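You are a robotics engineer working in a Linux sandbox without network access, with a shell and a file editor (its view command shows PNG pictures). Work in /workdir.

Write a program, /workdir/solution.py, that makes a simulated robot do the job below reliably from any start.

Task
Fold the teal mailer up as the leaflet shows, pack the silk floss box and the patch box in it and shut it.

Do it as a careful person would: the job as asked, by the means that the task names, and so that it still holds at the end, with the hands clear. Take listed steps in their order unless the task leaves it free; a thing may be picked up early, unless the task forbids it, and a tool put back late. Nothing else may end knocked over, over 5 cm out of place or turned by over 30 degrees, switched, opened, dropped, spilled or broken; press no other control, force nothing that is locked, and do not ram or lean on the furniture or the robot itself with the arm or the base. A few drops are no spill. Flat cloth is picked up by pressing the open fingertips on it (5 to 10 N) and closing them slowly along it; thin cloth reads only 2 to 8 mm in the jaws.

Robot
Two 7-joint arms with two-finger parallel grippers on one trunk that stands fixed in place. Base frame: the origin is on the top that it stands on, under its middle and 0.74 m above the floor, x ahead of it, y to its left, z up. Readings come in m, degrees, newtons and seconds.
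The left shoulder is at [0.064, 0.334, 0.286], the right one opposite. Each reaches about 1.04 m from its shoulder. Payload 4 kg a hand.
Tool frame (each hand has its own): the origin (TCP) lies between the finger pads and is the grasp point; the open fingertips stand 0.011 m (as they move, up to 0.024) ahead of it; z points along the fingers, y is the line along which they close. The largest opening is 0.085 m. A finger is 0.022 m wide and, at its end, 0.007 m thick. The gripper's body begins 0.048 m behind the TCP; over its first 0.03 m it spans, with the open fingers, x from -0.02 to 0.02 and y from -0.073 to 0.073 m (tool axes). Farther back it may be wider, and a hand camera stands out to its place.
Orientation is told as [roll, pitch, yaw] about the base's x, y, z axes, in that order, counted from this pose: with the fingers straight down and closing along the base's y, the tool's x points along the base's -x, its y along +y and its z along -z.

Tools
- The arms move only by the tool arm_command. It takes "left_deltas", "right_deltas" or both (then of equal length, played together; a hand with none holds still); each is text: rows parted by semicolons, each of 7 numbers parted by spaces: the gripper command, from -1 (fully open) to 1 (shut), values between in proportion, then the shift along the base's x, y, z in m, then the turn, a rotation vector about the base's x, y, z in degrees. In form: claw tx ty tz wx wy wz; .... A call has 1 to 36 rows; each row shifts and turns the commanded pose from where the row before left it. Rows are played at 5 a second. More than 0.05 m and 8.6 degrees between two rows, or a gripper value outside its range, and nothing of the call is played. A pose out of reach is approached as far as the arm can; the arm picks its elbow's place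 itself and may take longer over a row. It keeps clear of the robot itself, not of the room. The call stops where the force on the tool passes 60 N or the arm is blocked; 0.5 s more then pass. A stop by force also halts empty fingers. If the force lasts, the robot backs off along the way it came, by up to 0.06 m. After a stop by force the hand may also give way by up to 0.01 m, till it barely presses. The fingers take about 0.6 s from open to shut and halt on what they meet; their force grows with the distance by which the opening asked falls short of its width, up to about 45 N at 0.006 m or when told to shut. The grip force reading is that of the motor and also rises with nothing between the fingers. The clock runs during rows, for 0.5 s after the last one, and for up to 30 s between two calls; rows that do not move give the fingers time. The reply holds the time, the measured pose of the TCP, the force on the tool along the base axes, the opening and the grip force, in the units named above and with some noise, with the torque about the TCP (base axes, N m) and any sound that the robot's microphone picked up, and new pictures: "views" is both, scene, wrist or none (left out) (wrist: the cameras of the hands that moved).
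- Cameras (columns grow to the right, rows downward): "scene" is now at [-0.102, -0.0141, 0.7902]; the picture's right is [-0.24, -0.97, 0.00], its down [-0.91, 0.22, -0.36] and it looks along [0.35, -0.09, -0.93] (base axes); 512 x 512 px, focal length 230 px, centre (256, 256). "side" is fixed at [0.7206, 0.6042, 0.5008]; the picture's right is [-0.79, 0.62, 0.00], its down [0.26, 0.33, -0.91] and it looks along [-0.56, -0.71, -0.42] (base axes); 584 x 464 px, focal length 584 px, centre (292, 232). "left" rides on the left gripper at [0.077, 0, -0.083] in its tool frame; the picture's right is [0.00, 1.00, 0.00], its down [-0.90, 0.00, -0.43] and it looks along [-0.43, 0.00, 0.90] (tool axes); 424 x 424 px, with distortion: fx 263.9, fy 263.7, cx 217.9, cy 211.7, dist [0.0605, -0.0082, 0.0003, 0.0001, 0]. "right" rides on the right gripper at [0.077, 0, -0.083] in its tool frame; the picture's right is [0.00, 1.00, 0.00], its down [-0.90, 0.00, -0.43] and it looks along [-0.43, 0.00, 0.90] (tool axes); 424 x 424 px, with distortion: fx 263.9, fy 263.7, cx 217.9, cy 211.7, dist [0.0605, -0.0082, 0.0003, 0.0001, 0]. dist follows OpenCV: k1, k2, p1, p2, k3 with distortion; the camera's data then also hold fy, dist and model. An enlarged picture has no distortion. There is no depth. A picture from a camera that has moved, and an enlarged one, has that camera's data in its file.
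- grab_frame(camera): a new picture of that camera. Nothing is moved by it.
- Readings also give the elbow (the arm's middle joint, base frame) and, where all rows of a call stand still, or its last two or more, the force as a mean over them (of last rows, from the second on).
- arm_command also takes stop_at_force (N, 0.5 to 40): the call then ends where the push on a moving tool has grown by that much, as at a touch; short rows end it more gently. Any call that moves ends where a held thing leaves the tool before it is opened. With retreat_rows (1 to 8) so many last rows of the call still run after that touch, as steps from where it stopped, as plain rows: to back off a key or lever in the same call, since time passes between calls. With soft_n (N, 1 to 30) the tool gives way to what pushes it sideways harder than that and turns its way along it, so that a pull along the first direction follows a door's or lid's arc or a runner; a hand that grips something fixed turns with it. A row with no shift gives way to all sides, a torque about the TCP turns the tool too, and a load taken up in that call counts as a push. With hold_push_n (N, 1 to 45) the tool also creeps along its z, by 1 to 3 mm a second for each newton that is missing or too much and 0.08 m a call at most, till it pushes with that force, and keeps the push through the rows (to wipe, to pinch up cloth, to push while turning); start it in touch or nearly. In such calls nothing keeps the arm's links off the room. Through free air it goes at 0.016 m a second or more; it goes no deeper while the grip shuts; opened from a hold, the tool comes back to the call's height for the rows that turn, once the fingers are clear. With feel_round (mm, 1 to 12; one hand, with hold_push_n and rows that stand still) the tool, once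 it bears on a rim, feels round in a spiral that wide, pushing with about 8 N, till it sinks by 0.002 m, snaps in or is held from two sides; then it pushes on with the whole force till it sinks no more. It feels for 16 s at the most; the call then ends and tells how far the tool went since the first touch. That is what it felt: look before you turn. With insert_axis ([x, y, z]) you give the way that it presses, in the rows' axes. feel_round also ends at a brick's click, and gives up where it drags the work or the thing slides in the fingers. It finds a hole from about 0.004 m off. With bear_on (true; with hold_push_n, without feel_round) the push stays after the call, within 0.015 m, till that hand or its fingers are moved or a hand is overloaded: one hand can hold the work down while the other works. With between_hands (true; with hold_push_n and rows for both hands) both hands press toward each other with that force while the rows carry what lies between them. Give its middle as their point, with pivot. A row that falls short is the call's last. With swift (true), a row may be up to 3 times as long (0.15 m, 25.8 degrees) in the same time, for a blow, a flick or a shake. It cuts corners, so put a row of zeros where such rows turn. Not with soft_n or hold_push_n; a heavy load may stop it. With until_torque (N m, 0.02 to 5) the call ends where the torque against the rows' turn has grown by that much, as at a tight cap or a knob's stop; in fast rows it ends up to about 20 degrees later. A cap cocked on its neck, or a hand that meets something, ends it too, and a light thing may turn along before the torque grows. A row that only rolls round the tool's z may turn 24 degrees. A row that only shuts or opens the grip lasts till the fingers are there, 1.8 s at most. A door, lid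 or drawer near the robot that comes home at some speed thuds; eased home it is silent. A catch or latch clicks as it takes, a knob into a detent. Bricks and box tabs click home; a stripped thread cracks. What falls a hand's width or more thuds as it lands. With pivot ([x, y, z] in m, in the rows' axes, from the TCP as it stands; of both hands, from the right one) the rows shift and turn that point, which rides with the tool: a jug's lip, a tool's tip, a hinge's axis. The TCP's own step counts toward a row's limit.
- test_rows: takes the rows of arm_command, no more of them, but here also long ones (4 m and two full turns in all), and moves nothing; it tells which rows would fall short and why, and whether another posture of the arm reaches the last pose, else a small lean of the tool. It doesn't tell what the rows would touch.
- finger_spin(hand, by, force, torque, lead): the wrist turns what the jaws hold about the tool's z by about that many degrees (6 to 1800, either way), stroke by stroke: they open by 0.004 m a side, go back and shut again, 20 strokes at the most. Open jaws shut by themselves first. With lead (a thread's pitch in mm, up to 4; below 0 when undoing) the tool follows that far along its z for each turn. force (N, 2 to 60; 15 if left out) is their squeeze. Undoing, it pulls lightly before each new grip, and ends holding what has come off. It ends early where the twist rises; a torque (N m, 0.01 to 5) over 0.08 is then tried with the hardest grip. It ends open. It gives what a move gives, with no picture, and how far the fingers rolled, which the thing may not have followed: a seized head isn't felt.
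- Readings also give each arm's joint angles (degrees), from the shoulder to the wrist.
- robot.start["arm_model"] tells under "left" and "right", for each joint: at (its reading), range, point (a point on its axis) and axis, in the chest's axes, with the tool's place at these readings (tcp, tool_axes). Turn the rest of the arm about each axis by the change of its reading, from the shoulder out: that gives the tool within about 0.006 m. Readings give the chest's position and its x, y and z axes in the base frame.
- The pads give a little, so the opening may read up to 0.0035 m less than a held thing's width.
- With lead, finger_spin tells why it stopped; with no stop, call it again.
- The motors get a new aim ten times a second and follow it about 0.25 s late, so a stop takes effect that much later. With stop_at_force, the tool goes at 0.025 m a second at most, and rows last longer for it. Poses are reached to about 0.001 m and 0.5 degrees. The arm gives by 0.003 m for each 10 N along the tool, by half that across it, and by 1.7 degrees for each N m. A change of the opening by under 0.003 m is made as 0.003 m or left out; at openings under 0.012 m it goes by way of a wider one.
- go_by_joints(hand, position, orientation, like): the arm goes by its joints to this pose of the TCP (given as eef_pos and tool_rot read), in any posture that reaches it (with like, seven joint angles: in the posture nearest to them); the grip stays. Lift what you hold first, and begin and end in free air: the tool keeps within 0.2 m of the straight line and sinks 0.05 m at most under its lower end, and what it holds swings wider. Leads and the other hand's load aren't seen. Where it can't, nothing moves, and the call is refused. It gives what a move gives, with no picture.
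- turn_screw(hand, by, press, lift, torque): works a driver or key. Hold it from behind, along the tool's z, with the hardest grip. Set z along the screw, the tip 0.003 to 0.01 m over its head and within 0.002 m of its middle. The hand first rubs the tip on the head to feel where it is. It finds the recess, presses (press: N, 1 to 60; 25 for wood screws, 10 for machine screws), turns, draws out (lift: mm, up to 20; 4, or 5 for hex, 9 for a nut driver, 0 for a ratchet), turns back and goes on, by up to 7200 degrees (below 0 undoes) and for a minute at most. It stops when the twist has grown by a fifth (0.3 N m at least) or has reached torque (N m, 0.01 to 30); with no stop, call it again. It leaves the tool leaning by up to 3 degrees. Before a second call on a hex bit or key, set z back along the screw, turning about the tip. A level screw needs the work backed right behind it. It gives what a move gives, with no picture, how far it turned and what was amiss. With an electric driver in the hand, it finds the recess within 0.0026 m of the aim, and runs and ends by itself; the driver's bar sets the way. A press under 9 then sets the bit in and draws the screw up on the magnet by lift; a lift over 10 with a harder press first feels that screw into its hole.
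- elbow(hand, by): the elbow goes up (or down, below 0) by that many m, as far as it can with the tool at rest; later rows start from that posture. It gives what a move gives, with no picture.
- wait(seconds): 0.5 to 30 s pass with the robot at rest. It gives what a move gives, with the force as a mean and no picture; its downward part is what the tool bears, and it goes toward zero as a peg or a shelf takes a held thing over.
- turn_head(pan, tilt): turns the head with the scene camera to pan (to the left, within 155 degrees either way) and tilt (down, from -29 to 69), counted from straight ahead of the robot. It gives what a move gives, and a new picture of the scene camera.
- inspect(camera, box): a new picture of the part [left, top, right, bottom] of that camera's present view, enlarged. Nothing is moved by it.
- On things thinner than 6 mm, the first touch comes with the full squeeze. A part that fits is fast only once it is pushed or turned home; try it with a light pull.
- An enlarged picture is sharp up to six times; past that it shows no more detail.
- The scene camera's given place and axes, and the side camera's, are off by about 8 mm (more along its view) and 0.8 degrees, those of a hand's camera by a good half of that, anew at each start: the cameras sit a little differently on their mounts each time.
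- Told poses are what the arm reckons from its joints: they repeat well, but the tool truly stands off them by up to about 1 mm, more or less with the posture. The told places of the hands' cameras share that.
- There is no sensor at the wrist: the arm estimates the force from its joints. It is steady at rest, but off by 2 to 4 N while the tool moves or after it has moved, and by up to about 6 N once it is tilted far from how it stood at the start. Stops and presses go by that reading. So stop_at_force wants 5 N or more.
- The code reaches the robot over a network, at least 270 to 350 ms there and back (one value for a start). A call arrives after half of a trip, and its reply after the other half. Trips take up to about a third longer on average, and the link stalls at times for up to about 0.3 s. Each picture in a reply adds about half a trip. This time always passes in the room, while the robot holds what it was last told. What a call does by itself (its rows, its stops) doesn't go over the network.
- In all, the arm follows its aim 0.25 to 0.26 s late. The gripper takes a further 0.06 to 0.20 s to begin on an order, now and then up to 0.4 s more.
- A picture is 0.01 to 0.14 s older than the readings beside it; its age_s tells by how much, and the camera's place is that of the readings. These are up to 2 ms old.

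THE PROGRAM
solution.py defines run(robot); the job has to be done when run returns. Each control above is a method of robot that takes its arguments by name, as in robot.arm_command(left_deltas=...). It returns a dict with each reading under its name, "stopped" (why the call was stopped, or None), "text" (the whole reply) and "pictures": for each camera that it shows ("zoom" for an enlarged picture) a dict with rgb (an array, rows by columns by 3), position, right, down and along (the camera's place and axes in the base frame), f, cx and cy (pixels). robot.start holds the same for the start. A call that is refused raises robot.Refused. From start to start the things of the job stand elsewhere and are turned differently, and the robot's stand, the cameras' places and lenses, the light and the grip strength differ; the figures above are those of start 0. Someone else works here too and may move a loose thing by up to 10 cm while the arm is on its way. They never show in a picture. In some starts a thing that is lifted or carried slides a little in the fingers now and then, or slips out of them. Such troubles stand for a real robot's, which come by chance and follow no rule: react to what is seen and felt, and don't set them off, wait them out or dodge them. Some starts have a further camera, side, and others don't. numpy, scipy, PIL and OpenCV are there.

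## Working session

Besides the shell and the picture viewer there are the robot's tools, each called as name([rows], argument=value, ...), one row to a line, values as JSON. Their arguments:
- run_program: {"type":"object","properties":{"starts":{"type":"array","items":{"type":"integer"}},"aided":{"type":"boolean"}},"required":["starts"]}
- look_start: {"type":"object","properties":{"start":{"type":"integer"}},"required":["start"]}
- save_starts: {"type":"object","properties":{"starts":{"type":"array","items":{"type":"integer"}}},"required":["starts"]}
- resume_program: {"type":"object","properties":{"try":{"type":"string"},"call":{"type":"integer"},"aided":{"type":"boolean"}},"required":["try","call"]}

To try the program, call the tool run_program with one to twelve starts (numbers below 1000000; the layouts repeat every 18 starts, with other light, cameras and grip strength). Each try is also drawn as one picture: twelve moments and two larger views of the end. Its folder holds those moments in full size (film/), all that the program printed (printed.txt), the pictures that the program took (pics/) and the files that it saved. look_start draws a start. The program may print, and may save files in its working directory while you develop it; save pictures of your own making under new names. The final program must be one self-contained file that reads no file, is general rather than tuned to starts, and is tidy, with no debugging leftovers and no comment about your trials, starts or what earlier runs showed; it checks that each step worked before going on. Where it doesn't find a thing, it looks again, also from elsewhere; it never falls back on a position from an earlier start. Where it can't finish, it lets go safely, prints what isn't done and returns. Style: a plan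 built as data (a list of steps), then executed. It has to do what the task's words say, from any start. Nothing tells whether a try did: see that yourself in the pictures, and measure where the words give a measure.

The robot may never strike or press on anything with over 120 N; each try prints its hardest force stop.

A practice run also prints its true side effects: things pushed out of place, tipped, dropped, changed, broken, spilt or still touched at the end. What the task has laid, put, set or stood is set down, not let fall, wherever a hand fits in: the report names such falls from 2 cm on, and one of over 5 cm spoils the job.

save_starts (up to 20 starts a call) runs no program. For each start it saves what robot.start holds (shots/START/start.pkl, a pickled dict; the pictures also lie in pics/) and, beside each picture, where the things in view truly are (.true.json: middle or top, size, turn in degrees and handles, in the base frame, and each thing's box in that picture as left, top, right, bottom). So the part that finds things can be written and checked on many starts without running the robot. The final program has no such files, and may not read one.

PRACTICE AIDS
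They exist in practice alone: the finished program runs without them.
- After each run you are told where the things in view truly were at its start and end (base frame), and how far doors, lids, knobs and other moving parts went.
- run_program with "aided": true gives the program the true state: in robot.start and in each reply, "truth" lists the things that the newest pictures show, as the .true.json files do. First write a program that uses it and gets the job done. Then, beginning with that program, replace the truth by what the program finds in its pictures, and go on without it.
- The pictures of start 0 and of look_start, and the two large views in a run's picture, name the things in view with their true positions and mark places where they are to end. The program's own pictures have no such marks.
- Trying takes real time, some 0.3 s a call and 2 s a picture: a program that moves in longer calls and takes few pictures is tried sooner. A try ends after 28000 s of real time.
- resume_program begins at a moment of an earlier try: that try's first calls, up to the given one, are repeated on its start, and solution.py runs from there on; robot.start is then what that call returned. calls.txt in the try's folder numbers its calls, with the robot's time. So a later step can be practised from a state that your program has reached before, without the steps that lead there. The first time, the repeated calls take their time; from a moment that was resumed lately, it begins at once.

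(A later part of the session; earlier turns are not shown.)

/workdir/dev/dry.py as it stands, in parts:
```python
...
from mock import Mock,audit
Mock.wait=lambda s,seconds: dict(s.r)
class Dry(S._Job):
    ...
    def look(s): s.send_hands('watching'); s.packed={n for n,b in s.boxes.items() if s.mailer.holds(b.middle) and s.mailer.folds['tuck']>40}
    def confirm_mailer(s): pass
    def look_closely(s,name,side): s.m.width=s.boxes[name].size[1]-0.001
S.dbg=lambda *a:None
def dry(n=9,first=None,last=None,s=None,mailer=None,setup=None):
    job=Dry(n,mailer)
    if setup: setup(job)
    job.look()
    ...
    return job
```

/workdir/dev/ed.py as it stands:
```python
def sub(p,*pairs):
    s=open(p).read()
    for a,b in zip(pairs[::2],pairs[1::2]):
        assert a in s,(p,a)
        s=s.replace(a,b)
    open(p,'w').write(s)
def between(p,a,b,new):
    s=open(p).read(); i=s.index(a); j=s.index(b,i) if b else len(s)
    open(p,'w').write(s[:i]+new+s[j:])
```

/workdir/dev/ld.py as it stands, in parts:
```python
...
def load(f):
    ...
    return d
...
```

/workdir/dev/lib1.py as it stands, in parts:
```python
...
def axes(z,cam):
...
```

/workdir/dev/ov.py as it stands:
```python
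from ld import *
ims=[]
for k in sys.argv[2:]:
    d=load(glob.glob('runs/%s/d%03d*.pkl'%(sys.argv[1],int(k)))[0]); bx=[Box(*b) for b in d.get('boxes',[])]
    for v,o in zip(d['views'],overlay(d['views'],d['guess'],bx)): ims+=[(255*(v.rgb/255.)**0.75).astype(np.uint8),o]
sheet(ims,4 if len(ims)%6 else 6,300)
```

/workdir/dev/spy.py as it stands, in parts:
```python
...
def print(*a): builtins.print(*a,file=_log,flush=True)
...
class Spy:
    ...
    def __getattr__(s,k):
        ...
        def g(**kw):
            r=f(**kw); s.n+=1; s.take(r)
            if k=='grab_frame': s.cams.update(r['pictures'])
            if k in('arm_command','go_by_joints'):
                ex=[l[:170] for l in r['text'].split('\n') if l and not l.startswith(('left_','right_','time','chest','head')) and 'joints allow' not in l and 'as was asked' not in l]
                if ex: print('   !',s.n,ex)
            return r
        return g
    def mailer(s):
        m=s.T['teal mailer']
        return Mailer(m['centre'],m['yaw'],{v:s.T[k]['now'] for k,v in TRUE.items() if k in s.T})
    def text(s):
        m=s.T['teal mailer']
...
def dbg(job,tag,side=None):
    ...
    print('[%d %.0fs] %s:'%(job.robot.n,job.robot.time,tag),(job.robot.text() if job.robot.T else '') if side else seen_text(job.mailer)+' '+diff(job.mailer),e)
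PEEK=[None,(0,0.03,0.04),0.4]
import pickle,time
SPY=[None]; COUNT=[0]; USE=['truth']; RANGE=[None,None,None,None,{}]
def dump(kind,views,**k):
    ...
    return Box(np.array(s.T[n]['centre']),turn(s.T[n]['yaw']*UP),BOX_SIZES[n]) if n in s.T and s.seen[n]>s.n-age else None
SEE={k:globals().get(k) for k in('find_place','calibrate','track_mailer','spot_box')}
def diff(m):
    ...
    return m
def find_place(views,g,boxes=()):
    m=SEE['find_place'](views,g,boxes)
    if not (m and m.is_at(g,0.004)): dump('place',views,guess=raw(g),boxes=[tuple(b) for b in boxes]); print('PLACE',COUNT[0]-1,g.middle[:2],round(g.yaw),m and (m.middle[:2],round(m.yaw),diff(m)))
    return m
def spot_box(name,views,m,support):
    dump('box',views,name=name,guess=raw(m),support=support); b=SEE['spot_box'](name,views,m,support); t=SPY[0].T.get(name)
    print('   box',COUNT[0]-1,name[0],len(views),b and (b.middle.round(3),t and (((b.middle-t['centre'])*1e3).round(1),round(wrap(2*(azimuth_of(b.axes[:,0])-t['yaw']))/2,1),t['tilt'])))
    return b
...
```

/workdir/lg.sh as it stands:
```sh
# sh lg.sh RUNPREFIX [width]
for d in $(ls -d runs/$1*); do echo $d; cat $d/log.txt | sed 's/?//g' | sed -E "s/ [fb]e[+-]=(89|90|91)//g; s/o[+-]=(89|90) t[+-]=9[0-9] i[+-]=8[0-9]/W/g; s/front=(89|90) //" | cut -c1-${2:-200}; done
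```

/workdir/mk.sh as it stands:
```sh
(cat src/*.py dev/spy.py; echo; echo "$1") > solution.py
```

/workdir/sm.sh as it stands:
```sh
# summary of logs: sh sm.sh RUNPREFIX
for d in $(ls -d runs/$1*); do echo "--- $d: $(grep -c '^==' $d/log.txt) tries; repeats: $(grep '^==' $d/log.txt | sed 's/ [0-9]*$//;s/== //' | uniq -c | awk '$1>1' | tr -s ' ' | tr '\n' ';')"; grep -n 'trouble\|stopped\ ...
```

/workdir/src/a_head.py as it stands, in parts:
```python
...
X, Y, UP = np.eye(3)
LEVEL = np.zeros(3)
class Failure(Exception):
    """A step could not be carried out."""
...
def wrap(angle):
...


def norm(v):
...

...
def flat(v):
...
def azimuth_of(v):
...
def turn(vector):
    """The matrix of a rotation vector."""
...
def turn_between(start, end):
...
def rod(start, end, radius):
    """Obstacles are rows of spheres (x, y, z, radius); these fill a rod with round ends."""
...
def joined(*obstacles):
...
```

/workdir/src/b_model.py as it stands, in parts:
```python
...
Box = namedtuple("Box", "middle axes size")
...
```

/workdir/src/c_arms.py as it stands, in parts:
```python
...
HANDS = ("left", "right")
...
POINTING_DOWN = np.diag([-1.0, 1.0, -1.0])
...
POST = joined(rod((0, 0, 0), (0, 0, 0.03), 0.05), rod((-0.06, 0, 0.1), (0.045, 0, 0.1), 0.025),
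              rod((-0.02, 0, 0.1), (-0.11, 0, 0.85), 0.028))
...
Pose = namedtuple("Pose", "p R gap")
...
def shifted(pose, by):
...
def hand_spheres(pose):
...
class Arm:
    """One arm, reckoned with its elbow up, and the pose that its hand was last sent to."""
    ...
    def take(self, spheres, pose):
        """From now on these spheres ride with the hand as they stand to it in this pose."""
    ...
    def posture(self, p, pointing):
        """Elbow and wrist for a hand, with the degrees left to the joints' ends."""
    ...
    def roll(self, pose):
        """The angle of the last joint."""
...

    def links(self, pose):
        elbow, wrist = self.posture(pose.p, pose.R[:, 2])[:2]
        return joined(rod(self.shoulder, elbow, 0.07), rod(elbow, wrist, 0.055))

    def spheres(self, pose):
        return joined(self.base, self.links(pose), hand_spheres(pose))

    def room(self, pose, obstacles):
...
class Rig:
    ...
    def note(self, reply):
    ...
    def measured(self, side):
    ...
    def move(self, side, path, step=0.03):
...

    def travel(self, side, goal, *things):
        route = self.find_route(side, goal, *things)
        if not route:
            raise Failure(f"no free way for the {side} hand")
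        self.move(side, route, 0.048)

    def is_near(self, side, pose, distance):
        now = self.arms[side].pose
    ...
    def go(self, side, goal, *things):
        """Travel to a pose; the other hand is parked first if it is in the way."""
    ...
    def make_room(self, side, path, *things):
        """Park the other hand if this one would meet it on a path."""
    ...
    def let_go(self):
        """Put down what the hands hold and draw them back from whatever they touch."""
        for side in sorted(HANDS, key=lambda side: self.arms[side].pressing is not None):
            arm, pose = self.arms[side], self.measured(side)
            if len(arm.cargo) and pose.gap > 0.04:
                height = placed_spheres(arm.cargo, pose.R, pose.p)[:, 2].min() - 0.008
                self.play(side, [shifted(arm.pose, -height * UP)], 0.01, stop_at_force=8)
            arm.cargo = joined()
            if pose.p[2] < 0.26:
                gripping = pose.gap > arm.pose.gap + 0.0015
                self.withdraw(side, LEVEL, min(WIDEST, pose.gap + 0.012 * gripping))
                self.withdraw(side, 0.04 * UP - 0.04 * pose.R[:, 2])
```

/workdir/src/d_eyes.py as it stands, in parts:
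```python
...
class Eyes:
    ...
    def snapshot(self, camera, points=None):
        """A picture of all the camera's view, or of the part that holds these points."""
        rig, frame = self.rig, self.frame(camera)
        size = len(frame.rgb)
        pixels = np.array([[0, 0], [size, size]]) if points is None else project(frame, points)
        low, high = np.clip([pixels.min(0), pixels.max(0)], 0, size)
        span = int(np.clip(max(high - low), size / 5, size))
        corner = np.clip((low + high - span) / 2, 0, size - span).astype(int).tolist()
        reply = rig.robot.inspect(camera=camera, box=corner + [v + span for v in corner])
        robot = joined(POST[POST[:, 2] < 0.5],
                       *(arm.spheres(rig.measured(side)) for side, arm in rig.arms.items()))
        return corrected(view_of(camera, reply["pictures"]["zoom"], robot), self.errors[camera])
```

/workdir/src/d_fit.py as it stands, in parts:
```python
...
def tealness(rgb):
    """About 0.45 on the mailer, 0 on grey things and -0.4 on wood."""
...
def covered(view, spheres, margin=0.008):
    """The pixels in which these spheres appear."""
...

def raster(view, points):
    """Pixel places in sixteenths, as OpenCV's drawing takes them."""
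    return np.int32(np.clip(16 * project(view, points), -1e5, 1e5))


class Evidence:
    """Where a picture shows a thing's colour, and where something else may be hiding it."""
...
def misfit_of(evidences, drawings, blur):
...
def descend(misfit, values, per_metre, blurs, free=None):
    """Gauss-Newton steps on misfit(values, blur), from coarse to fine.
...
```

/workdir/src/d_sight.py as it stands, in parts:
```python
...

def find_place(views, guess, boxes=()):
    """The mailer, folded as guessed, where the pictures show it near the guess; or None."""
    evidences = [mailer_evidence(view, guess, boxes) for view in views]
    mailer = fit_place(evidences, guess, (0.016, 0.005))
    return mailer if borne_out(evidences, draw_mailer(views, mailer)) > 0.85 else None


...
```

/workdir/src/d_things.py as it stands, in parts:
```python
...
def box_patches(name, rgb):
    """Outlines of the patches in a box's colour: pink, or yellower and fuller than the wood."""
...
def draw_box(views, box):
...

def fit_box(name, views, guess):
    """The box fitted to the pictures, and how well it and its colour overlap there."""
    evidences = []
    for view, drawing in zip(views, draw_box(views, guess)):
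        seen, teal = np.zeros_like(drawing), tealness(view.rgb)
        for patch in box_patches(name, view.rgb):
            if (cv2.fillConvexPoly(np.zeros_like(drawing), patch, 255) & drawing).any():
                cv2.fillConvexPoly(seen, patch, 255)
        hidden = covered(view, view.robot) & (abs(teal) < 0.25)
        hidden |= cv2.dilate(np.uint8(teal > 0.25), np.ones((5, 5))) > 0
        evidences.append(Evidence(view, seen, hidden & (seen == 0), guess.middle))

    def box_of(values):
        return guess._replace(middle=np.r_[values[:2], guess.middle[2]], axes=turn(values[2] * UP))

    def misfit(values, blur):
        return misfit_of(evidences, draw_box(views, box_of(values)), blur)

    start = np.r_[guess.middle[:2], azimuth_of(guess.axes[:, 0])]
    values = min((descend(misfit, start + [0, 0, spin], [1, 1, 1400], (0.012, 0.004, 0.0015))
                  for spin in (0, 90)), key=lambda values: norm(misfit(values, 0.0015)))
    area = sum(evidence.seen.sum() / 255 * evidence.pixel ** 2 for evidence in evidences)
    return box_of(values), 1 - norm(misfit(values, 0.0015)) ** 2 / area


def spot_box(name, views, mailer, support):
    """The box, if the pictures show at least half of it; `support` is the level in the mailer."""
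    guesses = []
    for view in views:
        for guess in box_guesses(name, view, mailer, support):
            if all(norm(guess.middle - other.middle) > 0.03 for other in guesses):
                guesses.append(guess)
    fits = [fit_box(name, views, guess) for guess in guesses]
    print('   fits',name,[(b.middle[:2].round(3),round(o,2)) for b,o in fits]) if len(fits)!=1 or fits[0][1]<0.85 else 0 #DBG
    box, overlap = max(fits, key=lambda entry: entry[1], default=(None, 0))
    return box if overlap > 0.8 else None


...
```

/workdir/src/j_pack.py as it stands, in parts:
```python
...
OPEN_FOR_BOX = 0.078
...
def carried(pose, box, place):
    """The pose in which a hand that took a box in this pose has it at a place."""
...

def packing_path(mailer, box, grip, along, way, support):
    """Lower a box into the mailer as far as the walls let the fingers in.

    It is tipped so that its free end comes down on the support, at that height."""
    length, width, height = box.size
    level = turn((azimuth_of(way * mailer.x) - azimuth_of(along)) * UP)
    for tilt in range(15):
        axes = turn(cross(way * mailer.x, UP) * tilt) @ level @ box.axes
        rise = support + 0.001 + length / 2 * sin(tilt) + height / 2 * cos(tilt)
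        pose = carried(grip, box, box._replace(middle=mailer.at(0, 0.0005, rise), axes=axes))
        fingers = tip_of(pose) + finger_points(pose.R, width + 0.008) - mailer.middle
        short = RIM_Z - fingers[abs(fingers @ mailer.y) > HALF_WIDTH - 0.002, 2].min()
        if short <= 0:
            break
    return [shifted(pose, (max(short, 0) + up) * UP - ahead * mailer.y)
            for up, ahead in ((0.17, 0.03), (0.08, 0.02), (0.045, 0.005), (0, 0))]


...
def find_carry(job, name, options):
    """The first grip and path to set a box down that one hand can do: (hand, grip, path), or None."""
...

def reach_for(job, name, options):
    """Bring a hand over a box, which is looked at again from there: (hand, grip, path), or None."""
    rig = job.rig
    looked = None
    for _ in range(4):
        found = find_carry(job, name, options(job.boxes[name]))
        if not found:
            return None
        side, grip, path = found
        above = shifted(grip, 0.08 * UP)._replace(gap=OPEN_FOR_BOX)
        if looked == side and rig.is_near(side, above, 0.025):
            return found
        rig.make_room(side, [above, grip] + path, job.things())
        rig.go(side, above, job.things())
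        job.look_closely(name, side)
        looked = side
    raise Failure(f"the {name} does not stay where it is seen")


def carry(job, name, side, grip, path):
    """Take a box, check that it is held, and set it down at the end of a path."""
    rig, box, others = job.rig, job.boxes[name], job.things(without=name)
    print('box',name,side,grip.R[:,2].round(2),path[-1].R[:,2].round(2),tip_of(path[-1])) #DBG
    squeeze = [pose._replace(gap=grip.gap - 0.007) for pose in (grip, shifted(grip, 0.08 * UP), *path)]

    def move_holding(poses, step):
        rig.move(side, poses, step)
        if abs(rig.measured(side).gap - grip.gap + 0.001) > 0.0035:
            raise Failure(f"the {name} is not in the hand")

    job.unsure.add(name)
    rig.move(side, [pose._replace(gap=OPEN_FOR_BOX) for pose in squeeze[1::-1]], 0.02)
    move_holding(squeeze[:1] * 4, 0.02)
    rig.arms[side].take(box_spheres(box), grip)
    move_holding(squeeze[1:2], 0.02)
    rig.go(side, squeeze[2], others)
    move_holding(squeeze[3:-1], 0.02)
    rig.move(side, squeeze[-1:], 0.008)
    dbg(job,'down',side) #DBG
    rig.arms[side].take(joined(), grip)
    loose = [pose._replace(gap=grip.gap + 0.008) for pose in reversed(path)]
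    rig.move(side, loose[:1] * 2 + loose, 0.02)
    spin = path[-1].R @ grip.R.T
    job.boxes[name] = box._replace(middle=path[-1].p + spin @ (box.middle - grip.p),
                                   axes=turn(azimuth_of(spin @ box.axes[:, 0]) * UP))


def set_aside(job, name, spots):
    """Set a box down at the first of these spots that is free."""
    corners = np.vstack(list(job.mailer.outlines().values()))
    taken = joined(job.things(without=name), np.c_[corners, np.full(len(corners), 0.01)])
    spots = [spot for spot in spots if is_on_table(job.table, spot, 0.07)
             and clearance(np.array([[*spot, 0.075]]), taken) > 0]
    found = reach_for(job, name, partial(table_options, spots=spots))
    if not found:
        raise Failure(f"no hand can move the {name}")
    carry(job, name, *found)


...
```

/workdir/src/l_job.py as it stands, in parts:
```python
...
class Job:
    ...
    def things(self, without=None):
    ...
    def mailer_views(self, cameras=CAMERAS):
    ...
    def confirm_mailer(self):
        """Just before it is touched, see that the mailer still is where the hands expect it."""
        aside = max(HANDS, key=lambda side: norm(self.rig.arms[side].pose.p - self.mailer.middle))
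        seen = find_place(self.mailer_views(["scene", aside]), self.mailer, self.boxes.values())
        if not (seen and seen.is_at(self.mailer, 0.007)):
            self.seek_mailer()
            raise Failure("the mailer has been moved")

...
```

View /workdir/v/a.png

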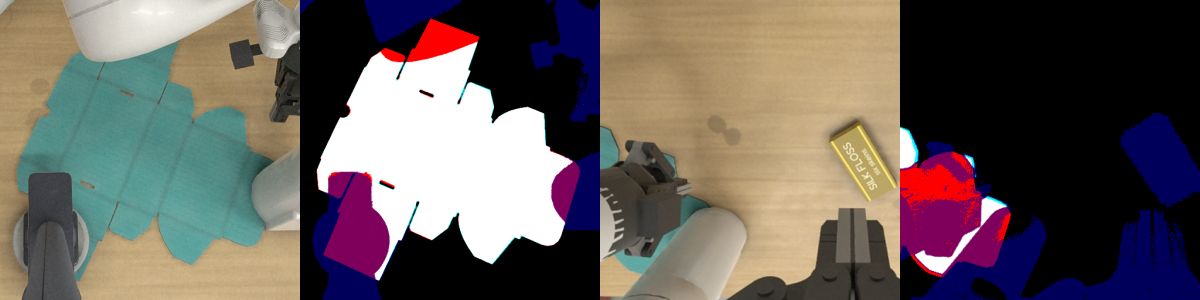

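View /workdir/runs/082_start3/film.png

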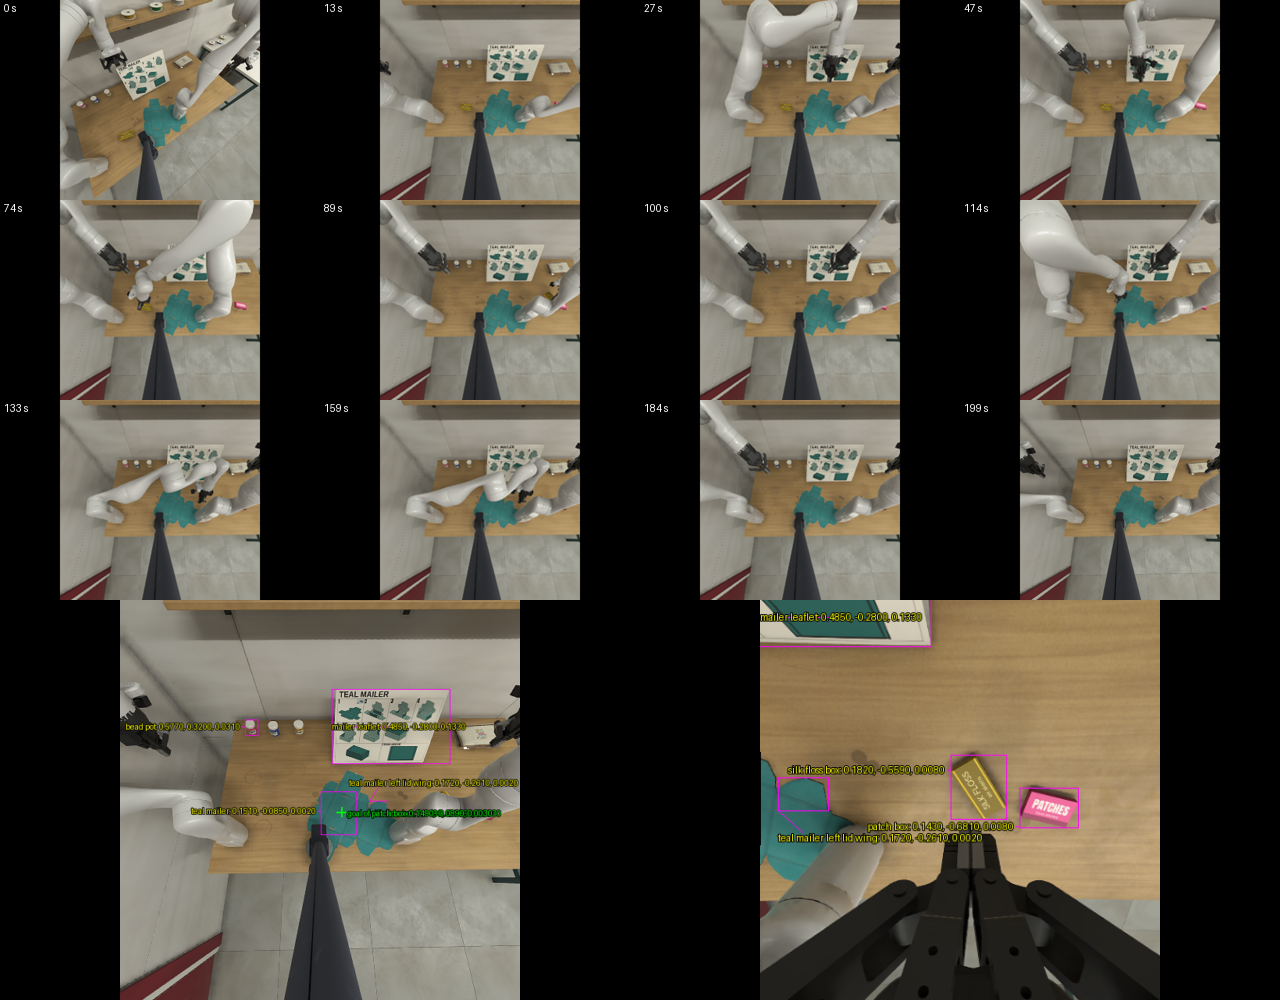

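```bash
cd /workdir && python3 - <<'EOF'
import sys; sys.path.insert(0,'dev')
from ed import *
sub('dev/spy.py','''                if ex: print('   !',s.n,ex)
''','''                if ex: print('   !',s.n,ex)
                for h in HANDS:
                    if h+'_deltas' in kw and h+'_elbow' in r and s.time:
                        a=Arm(s.start,h); R=Rotation.from_euler("xyz",r[h+"_tool_rot"],degrees=True).as_matrix()@POINTING_DOWN
                        po=a.posture(np.array(r[h+'_eef_pos']),R[:,2]); d=norm(po.elbow-r[h+'_elbow'])
                        if d>ELB[0] and not hasattr(s._r,'hook'): print('   ELBOW',s.n,h,round(d,3),po.elbow.round(2),np.round(r[h+'_elbow'],2),np.round(r[h+'_joint angles']),np.round(r[h+'_eef_pos'],2),R[:,2].round(2),'roll %.0f slack %.0f'%(a.roll(Pose(np.array(r[h+'_eef_pos']),R,0)),po.slack))
''','PEEK=[None','ELB=[0.07]\nPEEK=[None')
between('src/j_pack.py','def reach_for','def carry(','''def reach_for(job, name, options):
    """Bring a hand over a box, which is looked at again from there: (hand, grip, path), or None."""
    rig = job.rig
    for _ in range(4):
        box = job.boxes[name]
        found = find_carry(job, name, options(box))
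        if not found:
            return None
        side, grip, path = found
        above = shifted(grip, 0.08 * UP)._replace(gap=OPEN_FOR_BOX)
        rig.make_room(side, [above, grip] + path, job.things())
        rig.go(side, above, job.things())
        job.look_closely(name, side)
        seen = job.boxes[name]
        spin = wrap(2 * (azimuth_of(seen.axes[:, 0]) - azimuth_of(box.axes[:, 0]))) / 2
        if norm(seen.middle - box.middle) < 0.01 and abs(spin) < 8:
            job.boxes[name] = seen._replace(axes=turn(spin * UP) @ box.axes)
            return side, carried(grip, box, job.boxes[name]), path
    raise Failure(f"the {name} does not stay where it is seen")


''')
EOF
sed -i "s/MOVED\\\\|borne/MOVED\\\\|ELBOW\\\\|borne/" sm.sh; cat sm.sh | tail -1 | cut -c150-330
cat > dev/err.py <<'EOF'
import pickle,glob,sys
e=pickle.load(open(glob.glob('runs/%s/err.pkl'%sys.argv[1])[0],'rb'))
print('{'+','.join("'%s':np.array(%s)"%(k,v.round(4).tolist()) for k,v in e.items())+'}')
EOF
sh mk.sh "ELB[0]=0.0; RANGE[:]=2,3,None,{},$(python3 dev/err.py 082_start3)"; sed -n 135,155p runs/082_start5/log.txt | cut -c1-220
```

```text
-c | awk '$1>1' | tr -s ' ' | tr '\n' ';')"; grep -n 'trouble\|stopped\|TIGHT\|LOST\|PLACE\|MOVED\|ELBOW\|borne\|fits\|   !' $d/log.txt | cut -c1-${2:-170} | head -${3:-14}; done
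[526 1310s] down: front=90 back=91 lid=-36 tuck=57? fe+=89? be+=89? o+=90 t+=95 i+=84 w+=101? fe-=89 be-=89 o-=90 t-=94 i-=85 w-=101 | [0.194, -0.059, 0.002] 120  lag [ 0.7 -0.3 -0.2] gap 0.0491
   box 45 s 3 (array([ 0.195, -0.057,  0.011]), (array([-1.1,  2.8,  0. ]), np.float64(-1.4), 0))
[532 1321s] done: front=90 back=91 lid=-38 tuck=56 fe+=84 be+=91 w+=103 o+=90 t+=90 i+=91 fe-=87 be-=87 w-=103 o-=89 t-=88 i-=91 | [ 0.194 -0.058] 119 err [-0.4  1.7] 0.3 t--6 i-+6 
== pack the patch box 532
   box 46 p 1 (array([ 0.181, -0.39 ,  0.008]), (array([-1.2, -1.4, -0. ]), np.float64(0.4), 0))
box patch box left [-0.14 -0.15 -0.98] [-0.08  0.14 -0.99] [ 0.2003 -0.0712  0.0303]
trouble with the step 'pack the patch box': the patch box is not in the hand
   box 48 p 3 (array([ 0.245, -0.336,  0.008]), (array([ 1.3, -4.6,  0. ]), np.float64(0.7), 0))
[545 1356s] done: front=89 back=91 lid=-38 tuck=56 fe+=87 be+=91 w+=102 o+=90 t+=89 i+=90 fe-=87 be-=87 w-=103 o-=89 t-=89 i-=91 | [ 0.194 -0.058] 119 err [-0.3  1.5] 0.4 t--6 i-+7 
== pack the patch box 545
   box 49 p 1 (array([ 0.242, -0.332,  0.008]), (array([-1.8, -1. ,  0. ]), np.float64(0.0), 0))
box patch box left [-0.14 -0.15 -0.98] [-0.08  0.14 -0.99] [ 0.2004 -0.0713  0.0303]
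[554 1385s] down: front=90 back=90 lid=-37 tuck=57? fe+=89? be+=89? o+=90 t+=95 i+=84 w+=101? fe-=89 be-=89 o-=90 t-=94 i-=85 w-=101 | [0.194, -0.06, 0.002] 119  lag [ 0.1 -0.8 -0.9] gap 0.0515
   box 51 p 3 (array([ 0.194, -0.058,  0.027]), (array([-0.6,  2.4,  0. ]), np.float64(0.0), 0))
[560 1396s] done: front=89 back=91 lid=-38 tuck=56 fe+=87 be+=91 w+=102 o+=91 t+=86 i+=90 fe-=86 be-=87 w-=103 o-=89 t-=86 i-=92 | [ 0.194 -0.058] 119 err [-1.2  1.5] 0.4 t--8 i-+7 
== shut the lid 560
[568 1426s] tucked: front=89 back=91? lid=66 tuck=105 fe+=89 be+=89? o+=90? t+=94 i+=84? w+=101 fe-=89 be-=89 o-=90 t-=95 i-=85 w-=102 | [0.194, -0.06, 0.002] 119  lag [0.5 0.9 0.7] gap 0.0374
   borne 0.947
[578 1453s] done: front=89 back=91 lid=96 tuck=90 fe+=87 be+=91 w+=102 o+=91 t+=86 i+=90 fe-=87 be-=87 w-=103 o-=89 t-=86 i-=92 | [ 0.194 -0.056] 118 err [-0.7  1.5] 0.3 t+-8 t--8 i-+7 
the mailer is folded, packed and shut
```

resume_program(try="runs/082_start3", call=47, aided=true)

```text
start 3: the program ran to its end; ended at 293 s after 76 calls; force stops 0; side effects: none; picture: runs/083_start3/film.png
truly, at the start (base frame, m): teal mailer middle [0.117, -0.149, 0.002], turned 155.0 degrees; silk floss box middle [0.142, 0.108, 0.008], turned 77.0 degrees; teal mailer inside top [0.115, -0.153, 0.003], turned 155.0 degrees; patch box middle [0.143, -0.681, 0.008], turned -105.0 degrees; ribbon reel middle [0.59, -0.102, 0.531], turned -85.0 degrees; ribbon reel middle [0.59, -0.279, 0.531], turned -90.0 degrees; mailer leaflet middle [0.485, -0.28, 0.133], turned -90.0 degrees; bead pot middle [0.573, 0.09, 0.031], turned -83.0 degrees; teal mailer left front ear middle [0.24, -0.125, 0.002], turned to -0.0 degrees (shut 90.0, open 0.0); teal mailer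 left inner wall middle [0.275, -0.224, 0.002], turned to -0.0 degrees (shut 90.0, open 0.0); teal mailer left wall top middle [0.247, -0.211, 0.002], turned to -0.0 degrees (shut 90.0, open 0.0); teal mailer left outer wall middle [0.218, -0.197, 0.002], turned to -0.0 degrees (shut 90.0, open 0.0); sequin pot middle [0.568, 0.21, 0.031], turned -104.0 degrees
truly, at the end (base frame, m): teal mailer middle [0.155, 0.138, 0.002], turned -144.0 degrees; silk floss box middle [0.182, -0.559, 0.008], turned 31.0 degrees; teal mailer inside top [0.158, 0.135, 0.003], turned -144.0 degrees; patch box middle [0.143, -0.681, 0.008], turned -105.0 degrees; teal mailer left outer wall middle [0.246, 0.205, 0.002], turned to 0.0 degrees (shut 90.0, open 0.0); teal mailer left wall top middle [0.271, 0.224, 0.002], turned to -0.0 degrees (shut 90.0, open 0.0); teal mailer left back ear middle [0.28, 0.138, 0.002], turned to 0.1 degrees (shut 90.0, open 0.0); teal mailer left inner wall middle [0.296, 0.242, 0.002], turned to 0.1 degrees (shut 90.0, open 0.0); mailer leaflet middle [0.485, -0.28, 0.133], turned -90.0 degrees; teal mailer left front ear middle [0.192, 0.258, 0.002], turned to 0.2 degrees (shut 90.0, open 0.0); teal mailer left lid wing middle [0.319, 0.072, 0.002], turned to 0.3 degrees (shut 90.0, open 0.0); teal mailer back wall middle [0.2, 0.077, 0.002], turned to -0.1 degrees (shut 90.0, open 0.0); teal mailer tuck flap middle [0.286, -0.04, 0.002], turned to 0.4 degrees (shut 90.0, open 0.0); teal mailer front wall middle [0.11, 0.199, 0.002], turned to 0.3 degrees (shut 90.0, open 0.0); teal mailer lid middle [0.244, 0.017, 0.002], turned to 0.0 degrees (shut 90.0, open 0.0); teal mailer right lid wing middle [0.17, -0.038, 0.002], turned to 0.2 degrees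 (shut 90.0, open 0.0)
truly, parts that move: teal mailer left front ear turns from 90 (shut) to 0 (open) degrees: -0 at the start, -0 to 0.2 on the way, 0.2 at the end; teal mailer left inner wall turns from 90 (shut) to 0 (open) degrees: -0 at the start, -0 to 0.1 on the way, 0.1 at the end; teal mailer left wall top turns from 90 (shut) to 0 (open) degrees: -0 at the start, -0 to -0 on the way, -0 at the end; teal mailer left outer wall turns from 90 (shut) to 0 (open) degrees: -0 at the start, -0 to -0 on the way, 0 at the end; teal mailer front wall turns from 90 (shut) to 0 (open) degrees: 0 at the start, 0 to 0.3 on the way, 0.3 at the end; teal mailer left back ear turns from 90 (shut) to 0 (open) degrees: 0 at the start, 0 to 0.3 on the way, 0.1 at the end; teal mailer right front ear turns from 90 (shut) to 0 (open) degrees: -0 at the start, -0 to 0.5 on the way, 0.5 at the end; teal mailer back wall turns from 90 (shut) to 0 (open) degrees: -0 at the start, -0.1 to -0 on the way, -0.1 at the end
```

```bash
cd /workdir && sh lg.sh 083 200 | grep -v 'box' | head -50
```

```text
runs/083_start3
== slide the blank within reach of both hands 20
PUSH left False -0.1 0.178 -0.42 -0.907 0.17 18.0 0.0 0.15084509834131582 -0.08518564184741015 154.9691305814432 0.13 0.012 -171
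[31 171s] done:  | [ 0.141 -0.027] 170 err [ 0.1 -0.1] -0.3  
== slide the blank within reach of both hands 31
PUSH right True 0.0 0.055 -0.0 -1.0 0.136 18.0 0.0 0.141076366416725 -0.027057735035605907 169.67768650437847 0.155 0.047 170
[40 195s] done:  | [0.15  0.055] 177 err [ 0.3 -0.6] -0.2  
== slide the blank within reach of both hands 40
PUSH right False -0.16 0.0434 -0.08 -0.997 0.17 0.0 0.0 0.15028698589415845 0.05536173098970968 176.75358954541878 0.119 0.113 -146
[52 230s] done:  | [0.103 0.102] -146 err [ 0.3 -0.8] -0.4  
== slide the blank within reach of both hands 52
PUSH left True 0.0 0.055 -1.0 0.0 0.136 18.0 0.0 0.10327026547233685 0.10224497019972068 -146.39189910823495 0.166 0.144 -146
[63 253s] done:  | [0.172 0.152] -140 err [ 0.4 -0.7] 0.2  
== slide the blank within reach of both hands 63
PUSH right False -0.1227 0.068 0.856 0.518 0.03 0.0 0.0 0.17236362445838108 0.15228610344880447 -139.77111589276564 0.16 0.134 -144
[76 291s] done: fe-=-4 i-=4 | [0.156 0.137] -144 err [ 0.7 -0.8] 0.2  
the mailer is folded, packed and shut
```

```bash
cd /workdir && sed -i "s/not hasattr(s._r,'hook')/type(s._r).__name__!='Mock'/" dev/spy.py && sed -n 44,62p runs/082_start3/calls.txt | tr '\n' ';'; sh mk.sh "
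def run(robot):
    r=robot.start; print(r['text'][:1500]); a=Arm(r,'left'); print(r['arm_model']['left']['range'])
    for by in (0.1,0.1,0.1):
        r=robot.elbow(hand='left',by=by); print(r['text'][:200],r['left_elbow'],r['left_joint angles'],r['stopped'],r['time'])
"
```

```text
44 117.0 s arm_command;45 117.3 s inspect;46 117.9 s inspect;47 118.4 s inspect;48 125.5 s arm_command;49 129.5 s arm_command;50 129.8 s inspect;51 130.4 s inspect;52 131.3 s inspect;53 133.5 s arm_command;54 135.1 s arm_command;55 140.8 s arm_command;56 144.3 s arm_command;57 146.9 s arm_command;58 147.3 s inspect;59 147.8 s inspect;60 148.3 s inspect;61 154.9 s arm_command;62 159.0 s arm_command;
```

resume_program(try="runs/082_start3", call=52)

```text
start 3: the program ran to its end; ended at 136 s after 3 calls; force stops 0; side effects: none; picture: runs/084_start3/film.png
truly, at the start (base frame, m): teal mailer middle [0.117, -0.149, 0.002], turned 155.0 degrees; silk floss box middle [0.142, 0.108, 0.008], turned 77.0 degrees; teal mailer inside top [0.115, -0.153, 0.003], turned 155.0 degrees; patch box middle [0.143, -0.681, 0.008], turned -105.0 degrees; ribbon reel middle [0.59, -0.102, 0.531], turned -85.0 degrees; ribbon reel middle [0.59, -0.279, 0.531], turned -90.0 degrees; mailer leaflet middle [0.485, -0.28, 0.133], turned -90.0 degrees; bead pot middle [0.573, 0.09, 0.031], turned -83.0 degrees; teal mailer left front ear middle [0.24, -0.125, 0.002], turned to -0.0 degrees (shut 90.0, open 0.0); teal mailer left inner wall middle [0.275, -0.224, 0.002], turned to -0.0 degrees (shut 90.0, open 0.0); teal mailer left wall top middle [0.247, -0.211, 0.002], turned to -0.0 degrees (shut 90.0, open 0.0); teal mailer left outer wall middle [0.218, -0.197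, 0.002], turned to -0.0 degrees (shut 90.0, open 0.0); sequin pot middle [0.568, 0.21, 0.031], turned -104.0 degrees
truly, at the end (base frame, m): teal mailer middle [0.151, -0.085, 0.002], turned 155.0 degrees; silk floss box middle [0.182, -0.559, 0.008], turned 31.0 degrees; teal mailer inside top [0.149, -0.089, 0.003], turned 155.0 degrees; patch box middle [0.143, -0.681, 0.008], turned -105.0 degrees; teal mailer left lid wing middle [0.172, -0.261, 0.002], turned to 0.1 degrees (shut 90.0, open 0.0); teal mailer tuck flap middle [0.058, -0.286, 0.002], turned to 0.0 degrees (shut 90.0, open 0.0); teal mailer lid middle [0.088, -0.222, 0.002], turned to 0.0 degrees (shut 90.0, open 0.0); teal mailer left back ear middle [0.211, -0.195, 0.002], turned to 0.1 degrees (shut 90.0, open 0.0); teal mailer back wall middle [0.119, -0.154, 0.002], turned to -0.0 degrees (shut 90.0, open 0.0); teal mailer left outer wall middle [0.253, -0.133, 0.002], turned to 0.0 degrees (shut 90.0, open 0.0); teal mailer left wall top middle [0.281, -0.146, 0.002], turned to 0.0 degrees (shut 90.0, open 0.0); teal mailer left inner wall middle [0.31, -0.159, 0.002], turned to 0.0 degrees (shut 90.0, open 0.0); teal mailer right lid wing middle [0.004, -0.183, 0.002], turned to 0.1 degrees (shut 90.0, open 0.0); teal mailer right back ear middle [0.029, -0.111, 0.002], turned to 0.1 degrees (shut 90.0, open 0.0); teal mailer left front ear middle [0.274, -0.06, 0.002], turned to 0.2 degrees (shut 90.0, open 0.0); mailer leaflet middle [0.485, -0.28, 0.133], turned -90.0 degrees
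truly, parts that move: teal mailer left front ear turns from 90 (shut) to 0 (open) degrees: -0 at the start, -0 to 0.2 on the way, 0.2 at the end; teal mailer left inner wall turns from 90 (shut) to 0 (open) degrees: -0 at the start, -0 to -0 on the way, 0 at the end; teal mailer left wall top turns from 90 (shut) to 0 (open) degrees: -0 at the start, -0 to -0 on the way, 0 at the end; teal mailer left outer wall turns from 90 (shut) to 0 (open) degrees: -0 at the start, -0 to -0 on the way, 0 at the end; teal mailer left back ear turns from 90 (shut) to 0 (open) degrees: 0.1 at the start, 0.1 to 0.1 on the way, 0.1 at the end; teal mailer left lid wing turns from 90 (shut) to 0 (open) degrees: 0.1 at the start, 0.1 to 0.1 on the way, 0.1 at the end; teal mailer back wall turns from 90 (shut) to 0 (open) degrees: -0 at the start, -0 to -0 on the way, -0 at the end; teal mailer lid turns from 90 (shut) to 0 (open) degrees: 0 at the start, 0 to 0 on the way, 0 at the end
```

```bash
cd /workdir && cat runs/084_start3/log.txt | cut -c1-400 | grep -v '^right\|^chest'
```

```text
1.00 times; it has an f, cx and cy of its own
[[-175.0, 175.0], [-126.0, 126.0], [-175.0, 175.0], [2.0, 145.0], [-175.0, 175.0], [-117.0, 117.0], [-175.0, 175.0]]
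time: 132.9
left_eef_pos: [0.1705, -0.3215, 0.0657]
left_tool_rot: [-17.7, -1.8, -95.7]
left_contact_force: [-0.4, -0.6, -0.4]
left_ft_torque: [0.17, 0.05, 0.19]
left_finger_gap: 0.0
left_grip_force:  [0.1398, -0.0479, 0.4519] [78.9, 66.4, 21.1, 42.6, -36.2, 81.8, -144.8] None 132.9
time: 134.5
left_eef_pos: [0.1702, -0.3215, 0.0651]
left_tool_rot: [-17.7, -1.8, -95.7]
left_contact_force: [0.0, -0.8, 1.2]
left_ft_torque: [0.17, 0.0, 0.02]
left_finger_gap: 0.0
left_grip_force: 20. [0.166, -0.04, 0.457] [74.8, 65.9, 7.6, 42.3, -24.2, 79.1, -149.2] None 134.5
time: 135.6
left_eef_pos: [0.1704, -0.3215, 0.065]
left_tool_rot: [-17.7, -1.7, -95.7]
left_contact_force: [0.3, -1.4, 1.1]
left_ft_torque: [0.28, 0.07, -0.03]
left_finger_gap: 0.0
left_grip_force: 20 [0.1659, -0.0399, 0.456] [74.8, 66.0, 7.6, 42.2, -24.2, 79.2, -149.2] None 135.6
```

```bash
cd /workdir && sed -n 532,556p runs/082_start5/calls.txt | tr '\n' ';'; echo; grep -n 'box' runs/082_start5/log.txt | cut -c1-170 | head -20;  grep -n 'box' runs/082_start0/log.txt | cut -c1-170 | head -20
```

```text
532 1321.9 s inspect;533 1330.8 s arm_command;534 1334.9 s arm_command;535 1335.2 s inspect;536 1337.7 s arm_command;537 1339.8 s arm_command;538 1340.8 s arm_command;539 1343.2 s arm_command;540 1349.9 s arm_command;541 1352.6 s arm_command;542 1356.0 s arm_command;543 1356.5 s inspect;544 1356.9 s inspect;545 1357.4 s inspect;546 1365.7 s arm_command;547 1369.5 s arm_command;548 1369.9 s inspect;549 1372.0 s arm_command;550 1374.0 s arm_command;551 1376.5 s arm_command;552 1381.0 s arm_command;553 1383.3 s arm_command;554 1385.3 s arm_command;555 1389.1 s arm_command;556 1391.8 s arm_command;
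3:   fits silk floss box [(array([0.107, 0.622]), np.float64(0.96)), (array([0.107, 0.622]), np.float64(0.96))]
4:   box 2 s 3 (array([0.107, 0.622, 0.008]), (array([-0.3,  0.2,  0. ]), np.float64(-2.1), 0))
5:   box 3 p 3 (array([ 0.063, -0.106,  0.008]), (array([-0. ,  4.9,  0. ]), np.float64(-0.6), 0))
7:== clear the patch box out of the way 25
8:   box 4 p 1 (array([ 0.063, -0.109,  0.008]), (array([-0.1,  2.3, -0. ]), np.float64(0.3), 0))
9:box patch box left [-0.    0.21 -0.98] [-0.14 -0.15 -0.98] [ 0.17   -0.4005  0.0078]
11:   fits patch box []
12:   box 6 p 3 None
13:   fits patch box [(array([ 0.184, -0.391]), np.float64(0.81))]
14:   box 7 p 3 (array([ 0.184, -0.391,  0.008]), (array([ 2.5, -1.7,  0. ]), np.float64(10.5), 0))
132:== pack the silk floss box 516
133:   box 43 s 1 (array([0.108, 0.621, 0.008]), (array([ 0.6, -0.9, -0. ]), np.float64(-0.2), 0))
134:box silk floss box left [ 0.2  -0.07 -0.98] [-0.02  0.03 -1.  ] [ 0.2053 -0.0786  0.0245]
136:   box 45 s 3 (array([ 0.195, -0.057,  0.011]), (array([-1.1,  2.8,  0. ]), np.float64(-1.4), 0))
138:== pack the patch box 532
139:   box 46 p 1 (array([ 0.181, -0.39 ,  0.008]), (array([-1.2, -1.4, -0. ]), np.float64(0.4), 0))
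140:box patch box left [-0.14 -0.15 -0.98] [-0.08  0.14 -0.99] [ 0.2003 -0.0712  0.0303]
141:trouble with the step 'pack the patch box': the patch box is not in the hand
142:   box 48 p 3 (array([ 0.245, -0.336,  0.008]), (array([ 1.3, -4.6,  0. ]), np.float64(0.7), 0))
144:== pack the patch box 545
3:   box 2 s 3 (array([ 0.192, -0.372,  0.008]), (array([2.1, 0.3, 0. ]), np.float64(1.0), 0))
4:   box 3 p 3 (array([0.172, 0.258, 0.008]), (array([-0.3, -0.6,  0. ]), np.float64(-1.2), 0))
6:== clear the patch box out of the way 23
7:   box 4 p 1 (array([0.171, 0.26 , 0.008]), (array([-0.9,  1.5,  0. ]), np.float64(-0.0), 0))
8:box patch box right [-0.21  0.03 -0.98] [-0.21  0.03 -0.98] [ 0.1656 -0.5582  0.0078]
10:   fits patch box []
11:   box 6 p 3 None
12:   box 7 p 3 (array([ 0.181, -0.556,  0.008]), (array([1.3, 3.8, 0. ]), np.float64(0.9), 0))
118:== pack the silk floss box 486
119:   box 40 s 1 (array([ 0.189, -0.373,  0.008]), (array([-1.1, -1. ,  0. ]), np.float64(0.4), 0))
120:box silk floss box left [-0.19 -0.09 -0.98] [-0.02 -0.03 -1.  ] [0.2041 0.0797 0.0245]
122:   box 42 s 3 (array([0.193, 0.061, 0.011]), (array([ 0.2, -1.4,  0. ]), np.float64(0.3), 0))
124:== pack the patch box 501
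125:   box 43 p 1 (array([ 0.18 , -0.558,  0.008]), (array([-0.1,  1.5,  0. ]), np.float64(0.3), 0))
126:box patch box right [-0.21  0.02 -0.98] [-0.07 -0.14 -0.99] [0.1969 0.0734 0.0303]
128:   box 45 p 3 (array([0.189, 0.061, 0.027]), (array([-0.2,  0.2,  0. ]), np.float64(1.6), 0))
```

```bash
cd /workdir && python3 - <<'EOF'
import sys; sys.path.insert(0,'dev')
from ed import *
sub('src/c_arms.py','''    def links(self, pose):
        elbow, wrist = self.posture(pose.p, pose.R[:, 2])[:2]
        return joined(rod(self.shoulder, elbow, 0.07), rod(elbow, wrist, 0.055))

    def spheres(self, pose):
        return joined(self.base, self.links(pose), hand_spheres(pose))
''','''    def links(self, pose, elbow=None):
        posture = self.posture(pose.p, pose.R[:, 2])
        elbow = posture.elbow if elbow is None else elbow
        return joined(rod(self.shoulder, elbow, 0.07), rod(elbow, posture.wrist, 0.055))

    def spheres(self, pose, elbow=None):
        return joined(self.base, self.links(pose, elbow), hand_spheres(pose))
''',
'''        self.move(side, route, 0.048)

    def is_near''','''        self.follow(side, route)

    def is_near''',
'''            self.move(side, route, 0.048)
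        else:''','''            self.follow(side, route)
        else:''',
'''    def travel(self''','''    def follow(self, side, route):
        """Move through free air, and put the elbow up again if it has swung aside."""
        self.move(side, route, 0.048)
        pose = self.measured(side)
        highest = self.arms[side].posture(pose.p, pose.R[:, 2]).elbow
        if norm(highest - self.reading[side + "_elbow"]) > 0.05:
            self.note(self.robot.elbow(hand=side, by=0.3))
            print('   RAISED',side,highest,self.reading[side + "_elbow"]) #DBG

    def travel(self''',
'''            if len(arm.cargo) and pose.gap > 0.04:
''','''            gripping = pose.gap > arm.pose.gap + 0.0025
            if len(arm.cargo) and gripping:
''','''                gripping = pose.gap > arm.pose.gap + 0.0015
''','')
sub('src/d_eyes.py','''        robot = joined(POST[POST[:, 2] < 0.5],
                       *(arm.spheres(rig.measured(side)) for side, arm in rig.arms.items()))
''','''        robot = joined(POST[POST[:, 2] < 0.5], *(
            arm.spheres(rig.measured(side), rig.reading[side + "_elbow"])
            for side, arm in rig.arms.items()))
''')
sub('src/d_fit.py','''def raster(''','''def behind_robot(view):
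    """The pixels in which the robot, which is grey or dark, may be hiding something."""
    brightness = view.rgb.max(-1)
    return covered(view, view.robot) & (
        (abs(tealness(view.rgb)) < 0.25) | (brightness < 0.45 * np.percentile(brightness, 80)))


def raster(''')
sub('src/d_sight.py','''    hidden = covered(view, view.robot) & (abs(teal) < 0.25)
    hidden |= covered(view, joined(*map(box_spheres, boxes))) & (teal < 0.25)
''','''    hidden = (behind_robot(view) | covered(view, joined(*map(box_spheres, boxes)))) & (teal < 0.25)
''','def find_place(views, guess, boxes=()):','def find_place(views, guess, boxes=(), least=0.85):','mailer)) > 0.85 else','mailer)) > least else')
between('src/d_things.py','def fit_box','def spot_box','''def fit_box(name, views, guess, free, spins=(0,)):
    """The box fitted to the pictures, and how well it and its colour overlap there.

    `free` picks from its shifts along its own three axes and its turns about them."""
    evidences = []
    for view, drawing in zip(views, draw_box(views, guess)):
        seen = np.zeros_like(drawing)
        for patch in box_patches(name, view.rgb):
            if (cv2.fillConvexPoly(np.zeros_like(drawing), patch, 255) & drawing).any():
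                cv2.fillConvexPoly(seen, patch, 255)
        teal = cv2.dilate(np.uint8(tealness(view.rgb) > 0.25), np.ones((5, 5))) > 0
        evidences.append(Evidence(view, seen, (behind_robot(view) | teal) & (seen == 0), guess.middle))

    def box_of(values):
        return Box(guess.middle + guess.axes @ values[:3], guess.axes @ turn(values[3:]), guess.size)

    def misfit(values, blur):
        return misfit_of(evidences, draw_box(views, box_of(values)), blur)

    values = min((descend(misfit, np.r_[LEVEL, spin * UP], np.repeat([1, 1400], 3),
                          (0.012, 0.004, 0.0015), free) for spin in spins),
                 key=lambda values: norm(misfit(values, 0.0015)))
    area = sum(evidence.seen.sum() / 255 * evidence.pixel ** 2 for evidence in evidences)
    return box_of(values), 1 - norm(misfit(values, 0.0015)) ** 2 / (area + 1)


''')
sub('src/d_things.py','fit_box(name, views, guess) for','fit_box(name, views, guess, [0, 1, 5], (0, 90)) for')
sub('src/l_job.py','''        seen = find_place(self.mailer_views(["scene", aside]), self.mailer, self.boxes.values())
''','''        seen = find_place(self.mailer_views(["scene", aside]), self.mailer, self.boxes.values(), 0.7)
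''','''    def look_closely(''','''    def look_at_held(self, name, side, expected):
        """How far a box is from where it was taken in the fingers, along its own axes."""
        seen, overlap = fit_box(name, [self.eyes.snapshot(side)], expected, [0, 2, 4])
        return (seen.middle - expected.middle) @ expected.axes if overlap > 0.7 else LEVEL

    def look_closely(''')
sub('src/j_pack.py','''def packing_path(''','''def held(box, grip, pose):
    """Where a box that was taken in the pose `grip` is with the hand in another pose."""
    spin = pose.R @ grip.R.T
    return Box(pose.p + spin @ (box.middle - grip.p), spin @ box.axes, box.size)


def packing_path(''')
between('src/j_pack.py','''    rig.go(side, squeeze[2], others)
''','def set_aside','''    rig.go(side, squeeze[2], others)
    slip = job.look_at_held(name, side, held(box, grip, rig.measured(side)))
    if norm(slip) > 0.012:
        rig.go(side, squeeze[1], others)
        raise Failure(f"the {name} sits badly in the hand")
    place = held(box, grip, path[-1])
    down = [shifted(pose, -flat(slip[0] * place.axes[:, 0])) for pose in squeeze[2:]]
    move_holding(down[1:-1], 0.02)
    rig.move(side, down[-1:], 0.008)
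    dbg(job,'down',side) #DBG
    rig.arms[side].take(joined(), grip)
    loose = [pose._replace(gap=grip.gap + 0.008) for pose in reversed(down)]
    rig.move(side, loose[:1] * 2 + loose, 0.02)
    job.boxes[name] = place._replace(axes=turn(azimuth_of(place.axes[:, 0]) * UP))


''')
sub('dev/spy.py','''def find_place(views,g,boxes=()):
    m=SEE['find_place'](views,g,boxes)''','''def fit_box(name,views,g,free,*a):
    b,o=SEE['fit_box'](name,views,g,free,*a)
    if not a:
        dump('held',views,name=name,box=tuple(g)); t=SPY[0].T.get(name)
        print('   held',COUNT[0]-1,((b.middle-g.middle)@g.axes*1e3).round(1),turn_between(np.eye(3),g.axes.T@b.axes).round(),round(o,2),'true',t and (((t['centre']-g.middle)@g.axes*1e3).round(1),t['tilt'],round(np.degrees(np.arccos(g.axes[2,2])))))
    return b,o
def find_place(views,g,boxes=(),*a):
    m=SEE['find_place'](views,g,boxes,*a)''',"'spot_box')}","'spot_box','fit_box')}")
sub('dev/dry.py','    def confirm_mailer','    def look_at_held(s,*a): return LEVEL\n    def confirm_mailer')
sub('dev/dry.py','Mock.wait=','Mock.elbow=lambda s,**k: dict(s.r)\nRig.follow=lambda s,side,route: s.move(side,route,0.048)\nMock.wait=')
sub('sm.sh','ELBOW','ELBOW\\|RAISED\\|held')
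EOF
sh mk.sh "" && python3 dev/ov.py 082_start3 9 && cat > dev/t4.py <<'EOF'
from ld import *
for f in sorted(glob.glob('runs/%s*/d*box.pkl'%sys.argv[1]))[:int(sys.argv[2])]:
    d=load(f); S.print=lambda *a:None; b=SEE['spot_box'](d['name'],d['views'],d['guess'],d['support']); t=d['T'].get(d['name'])
    print(f[5:],len(d['views']),b and t and (((b.middle-t['centre'])*1e3).round(1),round(wrap(2*(azimuth_of(b.axes[:,0])-t['yaw']))/2)))
EOF
python3 dev/t4.py 082 22
```

```text
082_start0/d002_box.pkl 3 (array([ 2., -0.,  0.]), 1)
082_start0/d003_box.pkl 3 (array([ 0. , -0.4,  0. ]), -1)
082_start0/d004_box.pkl 1 (array([-1. ,  1.5,  0. ]), 0)
082_start0/d006_box.pkl 3 None
082_start0/d007_box.pkl 3 (array([-0. ,  2.8,  0. ]), -5)
082_start0/d040_box.pkl 1 (array([-1.1, -1. ,  0. ]), 0)
082_start0/d042_box.pkl 3 (array([ 0.4, -0.1,  0. ]), 1)
082_start0/d043_box.pkl 1 (array([-0.1,  1.5,  0. ]), 0)
082_start0/d045_box.pkl 3 (array([-0.2,  0.2,  0. ]), 1)
082_start1/d002_box.pkl 3 (array([ 1.6, -0.4,  0. ]), 1)
082_start1/d003_box.pkl 3 (array([3.4, 2.9, 0. ]), 0)
082_start1/d004_box.pkl 1 (array([ 2.4,  0.9, -0. ]), 0)
082_start1/d006_box.pkl 3 (array([ 2.9, -2.7,  0. ]), 3)
082_start1/d038_box.pkl 1 (array([ 0.,  1., -0.]), 1)
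082_start1/d039_box.pkl 1 (array([ 1.8, -0.4,  0. ]), 1)
082_start1/d040_box.pkl 1 (array([-0.5,  0.4,  0. ]), 1)
082_start1/d041_box.pkl 1 (array([ 1.8, -0.4,  0. ]), 1)
082_start1/d043_box.pkl 1 (array([-0.3,  0.7,  0. ]), 1)
082_start1/d044_box.pkl 1 (array([2.1, 0. , 0. ]), 0)
082_start1/d045_box.pkl 1 (array([-0.9,  0.5, -0. ]), 0)
082_start1/d046_box.pkl 1 (array([ 1.9, -0. , -0. ]), 0)
082_start1/d048_box.pkl 1 (array([-0.5,  0.8,  0. ]), 0)
```

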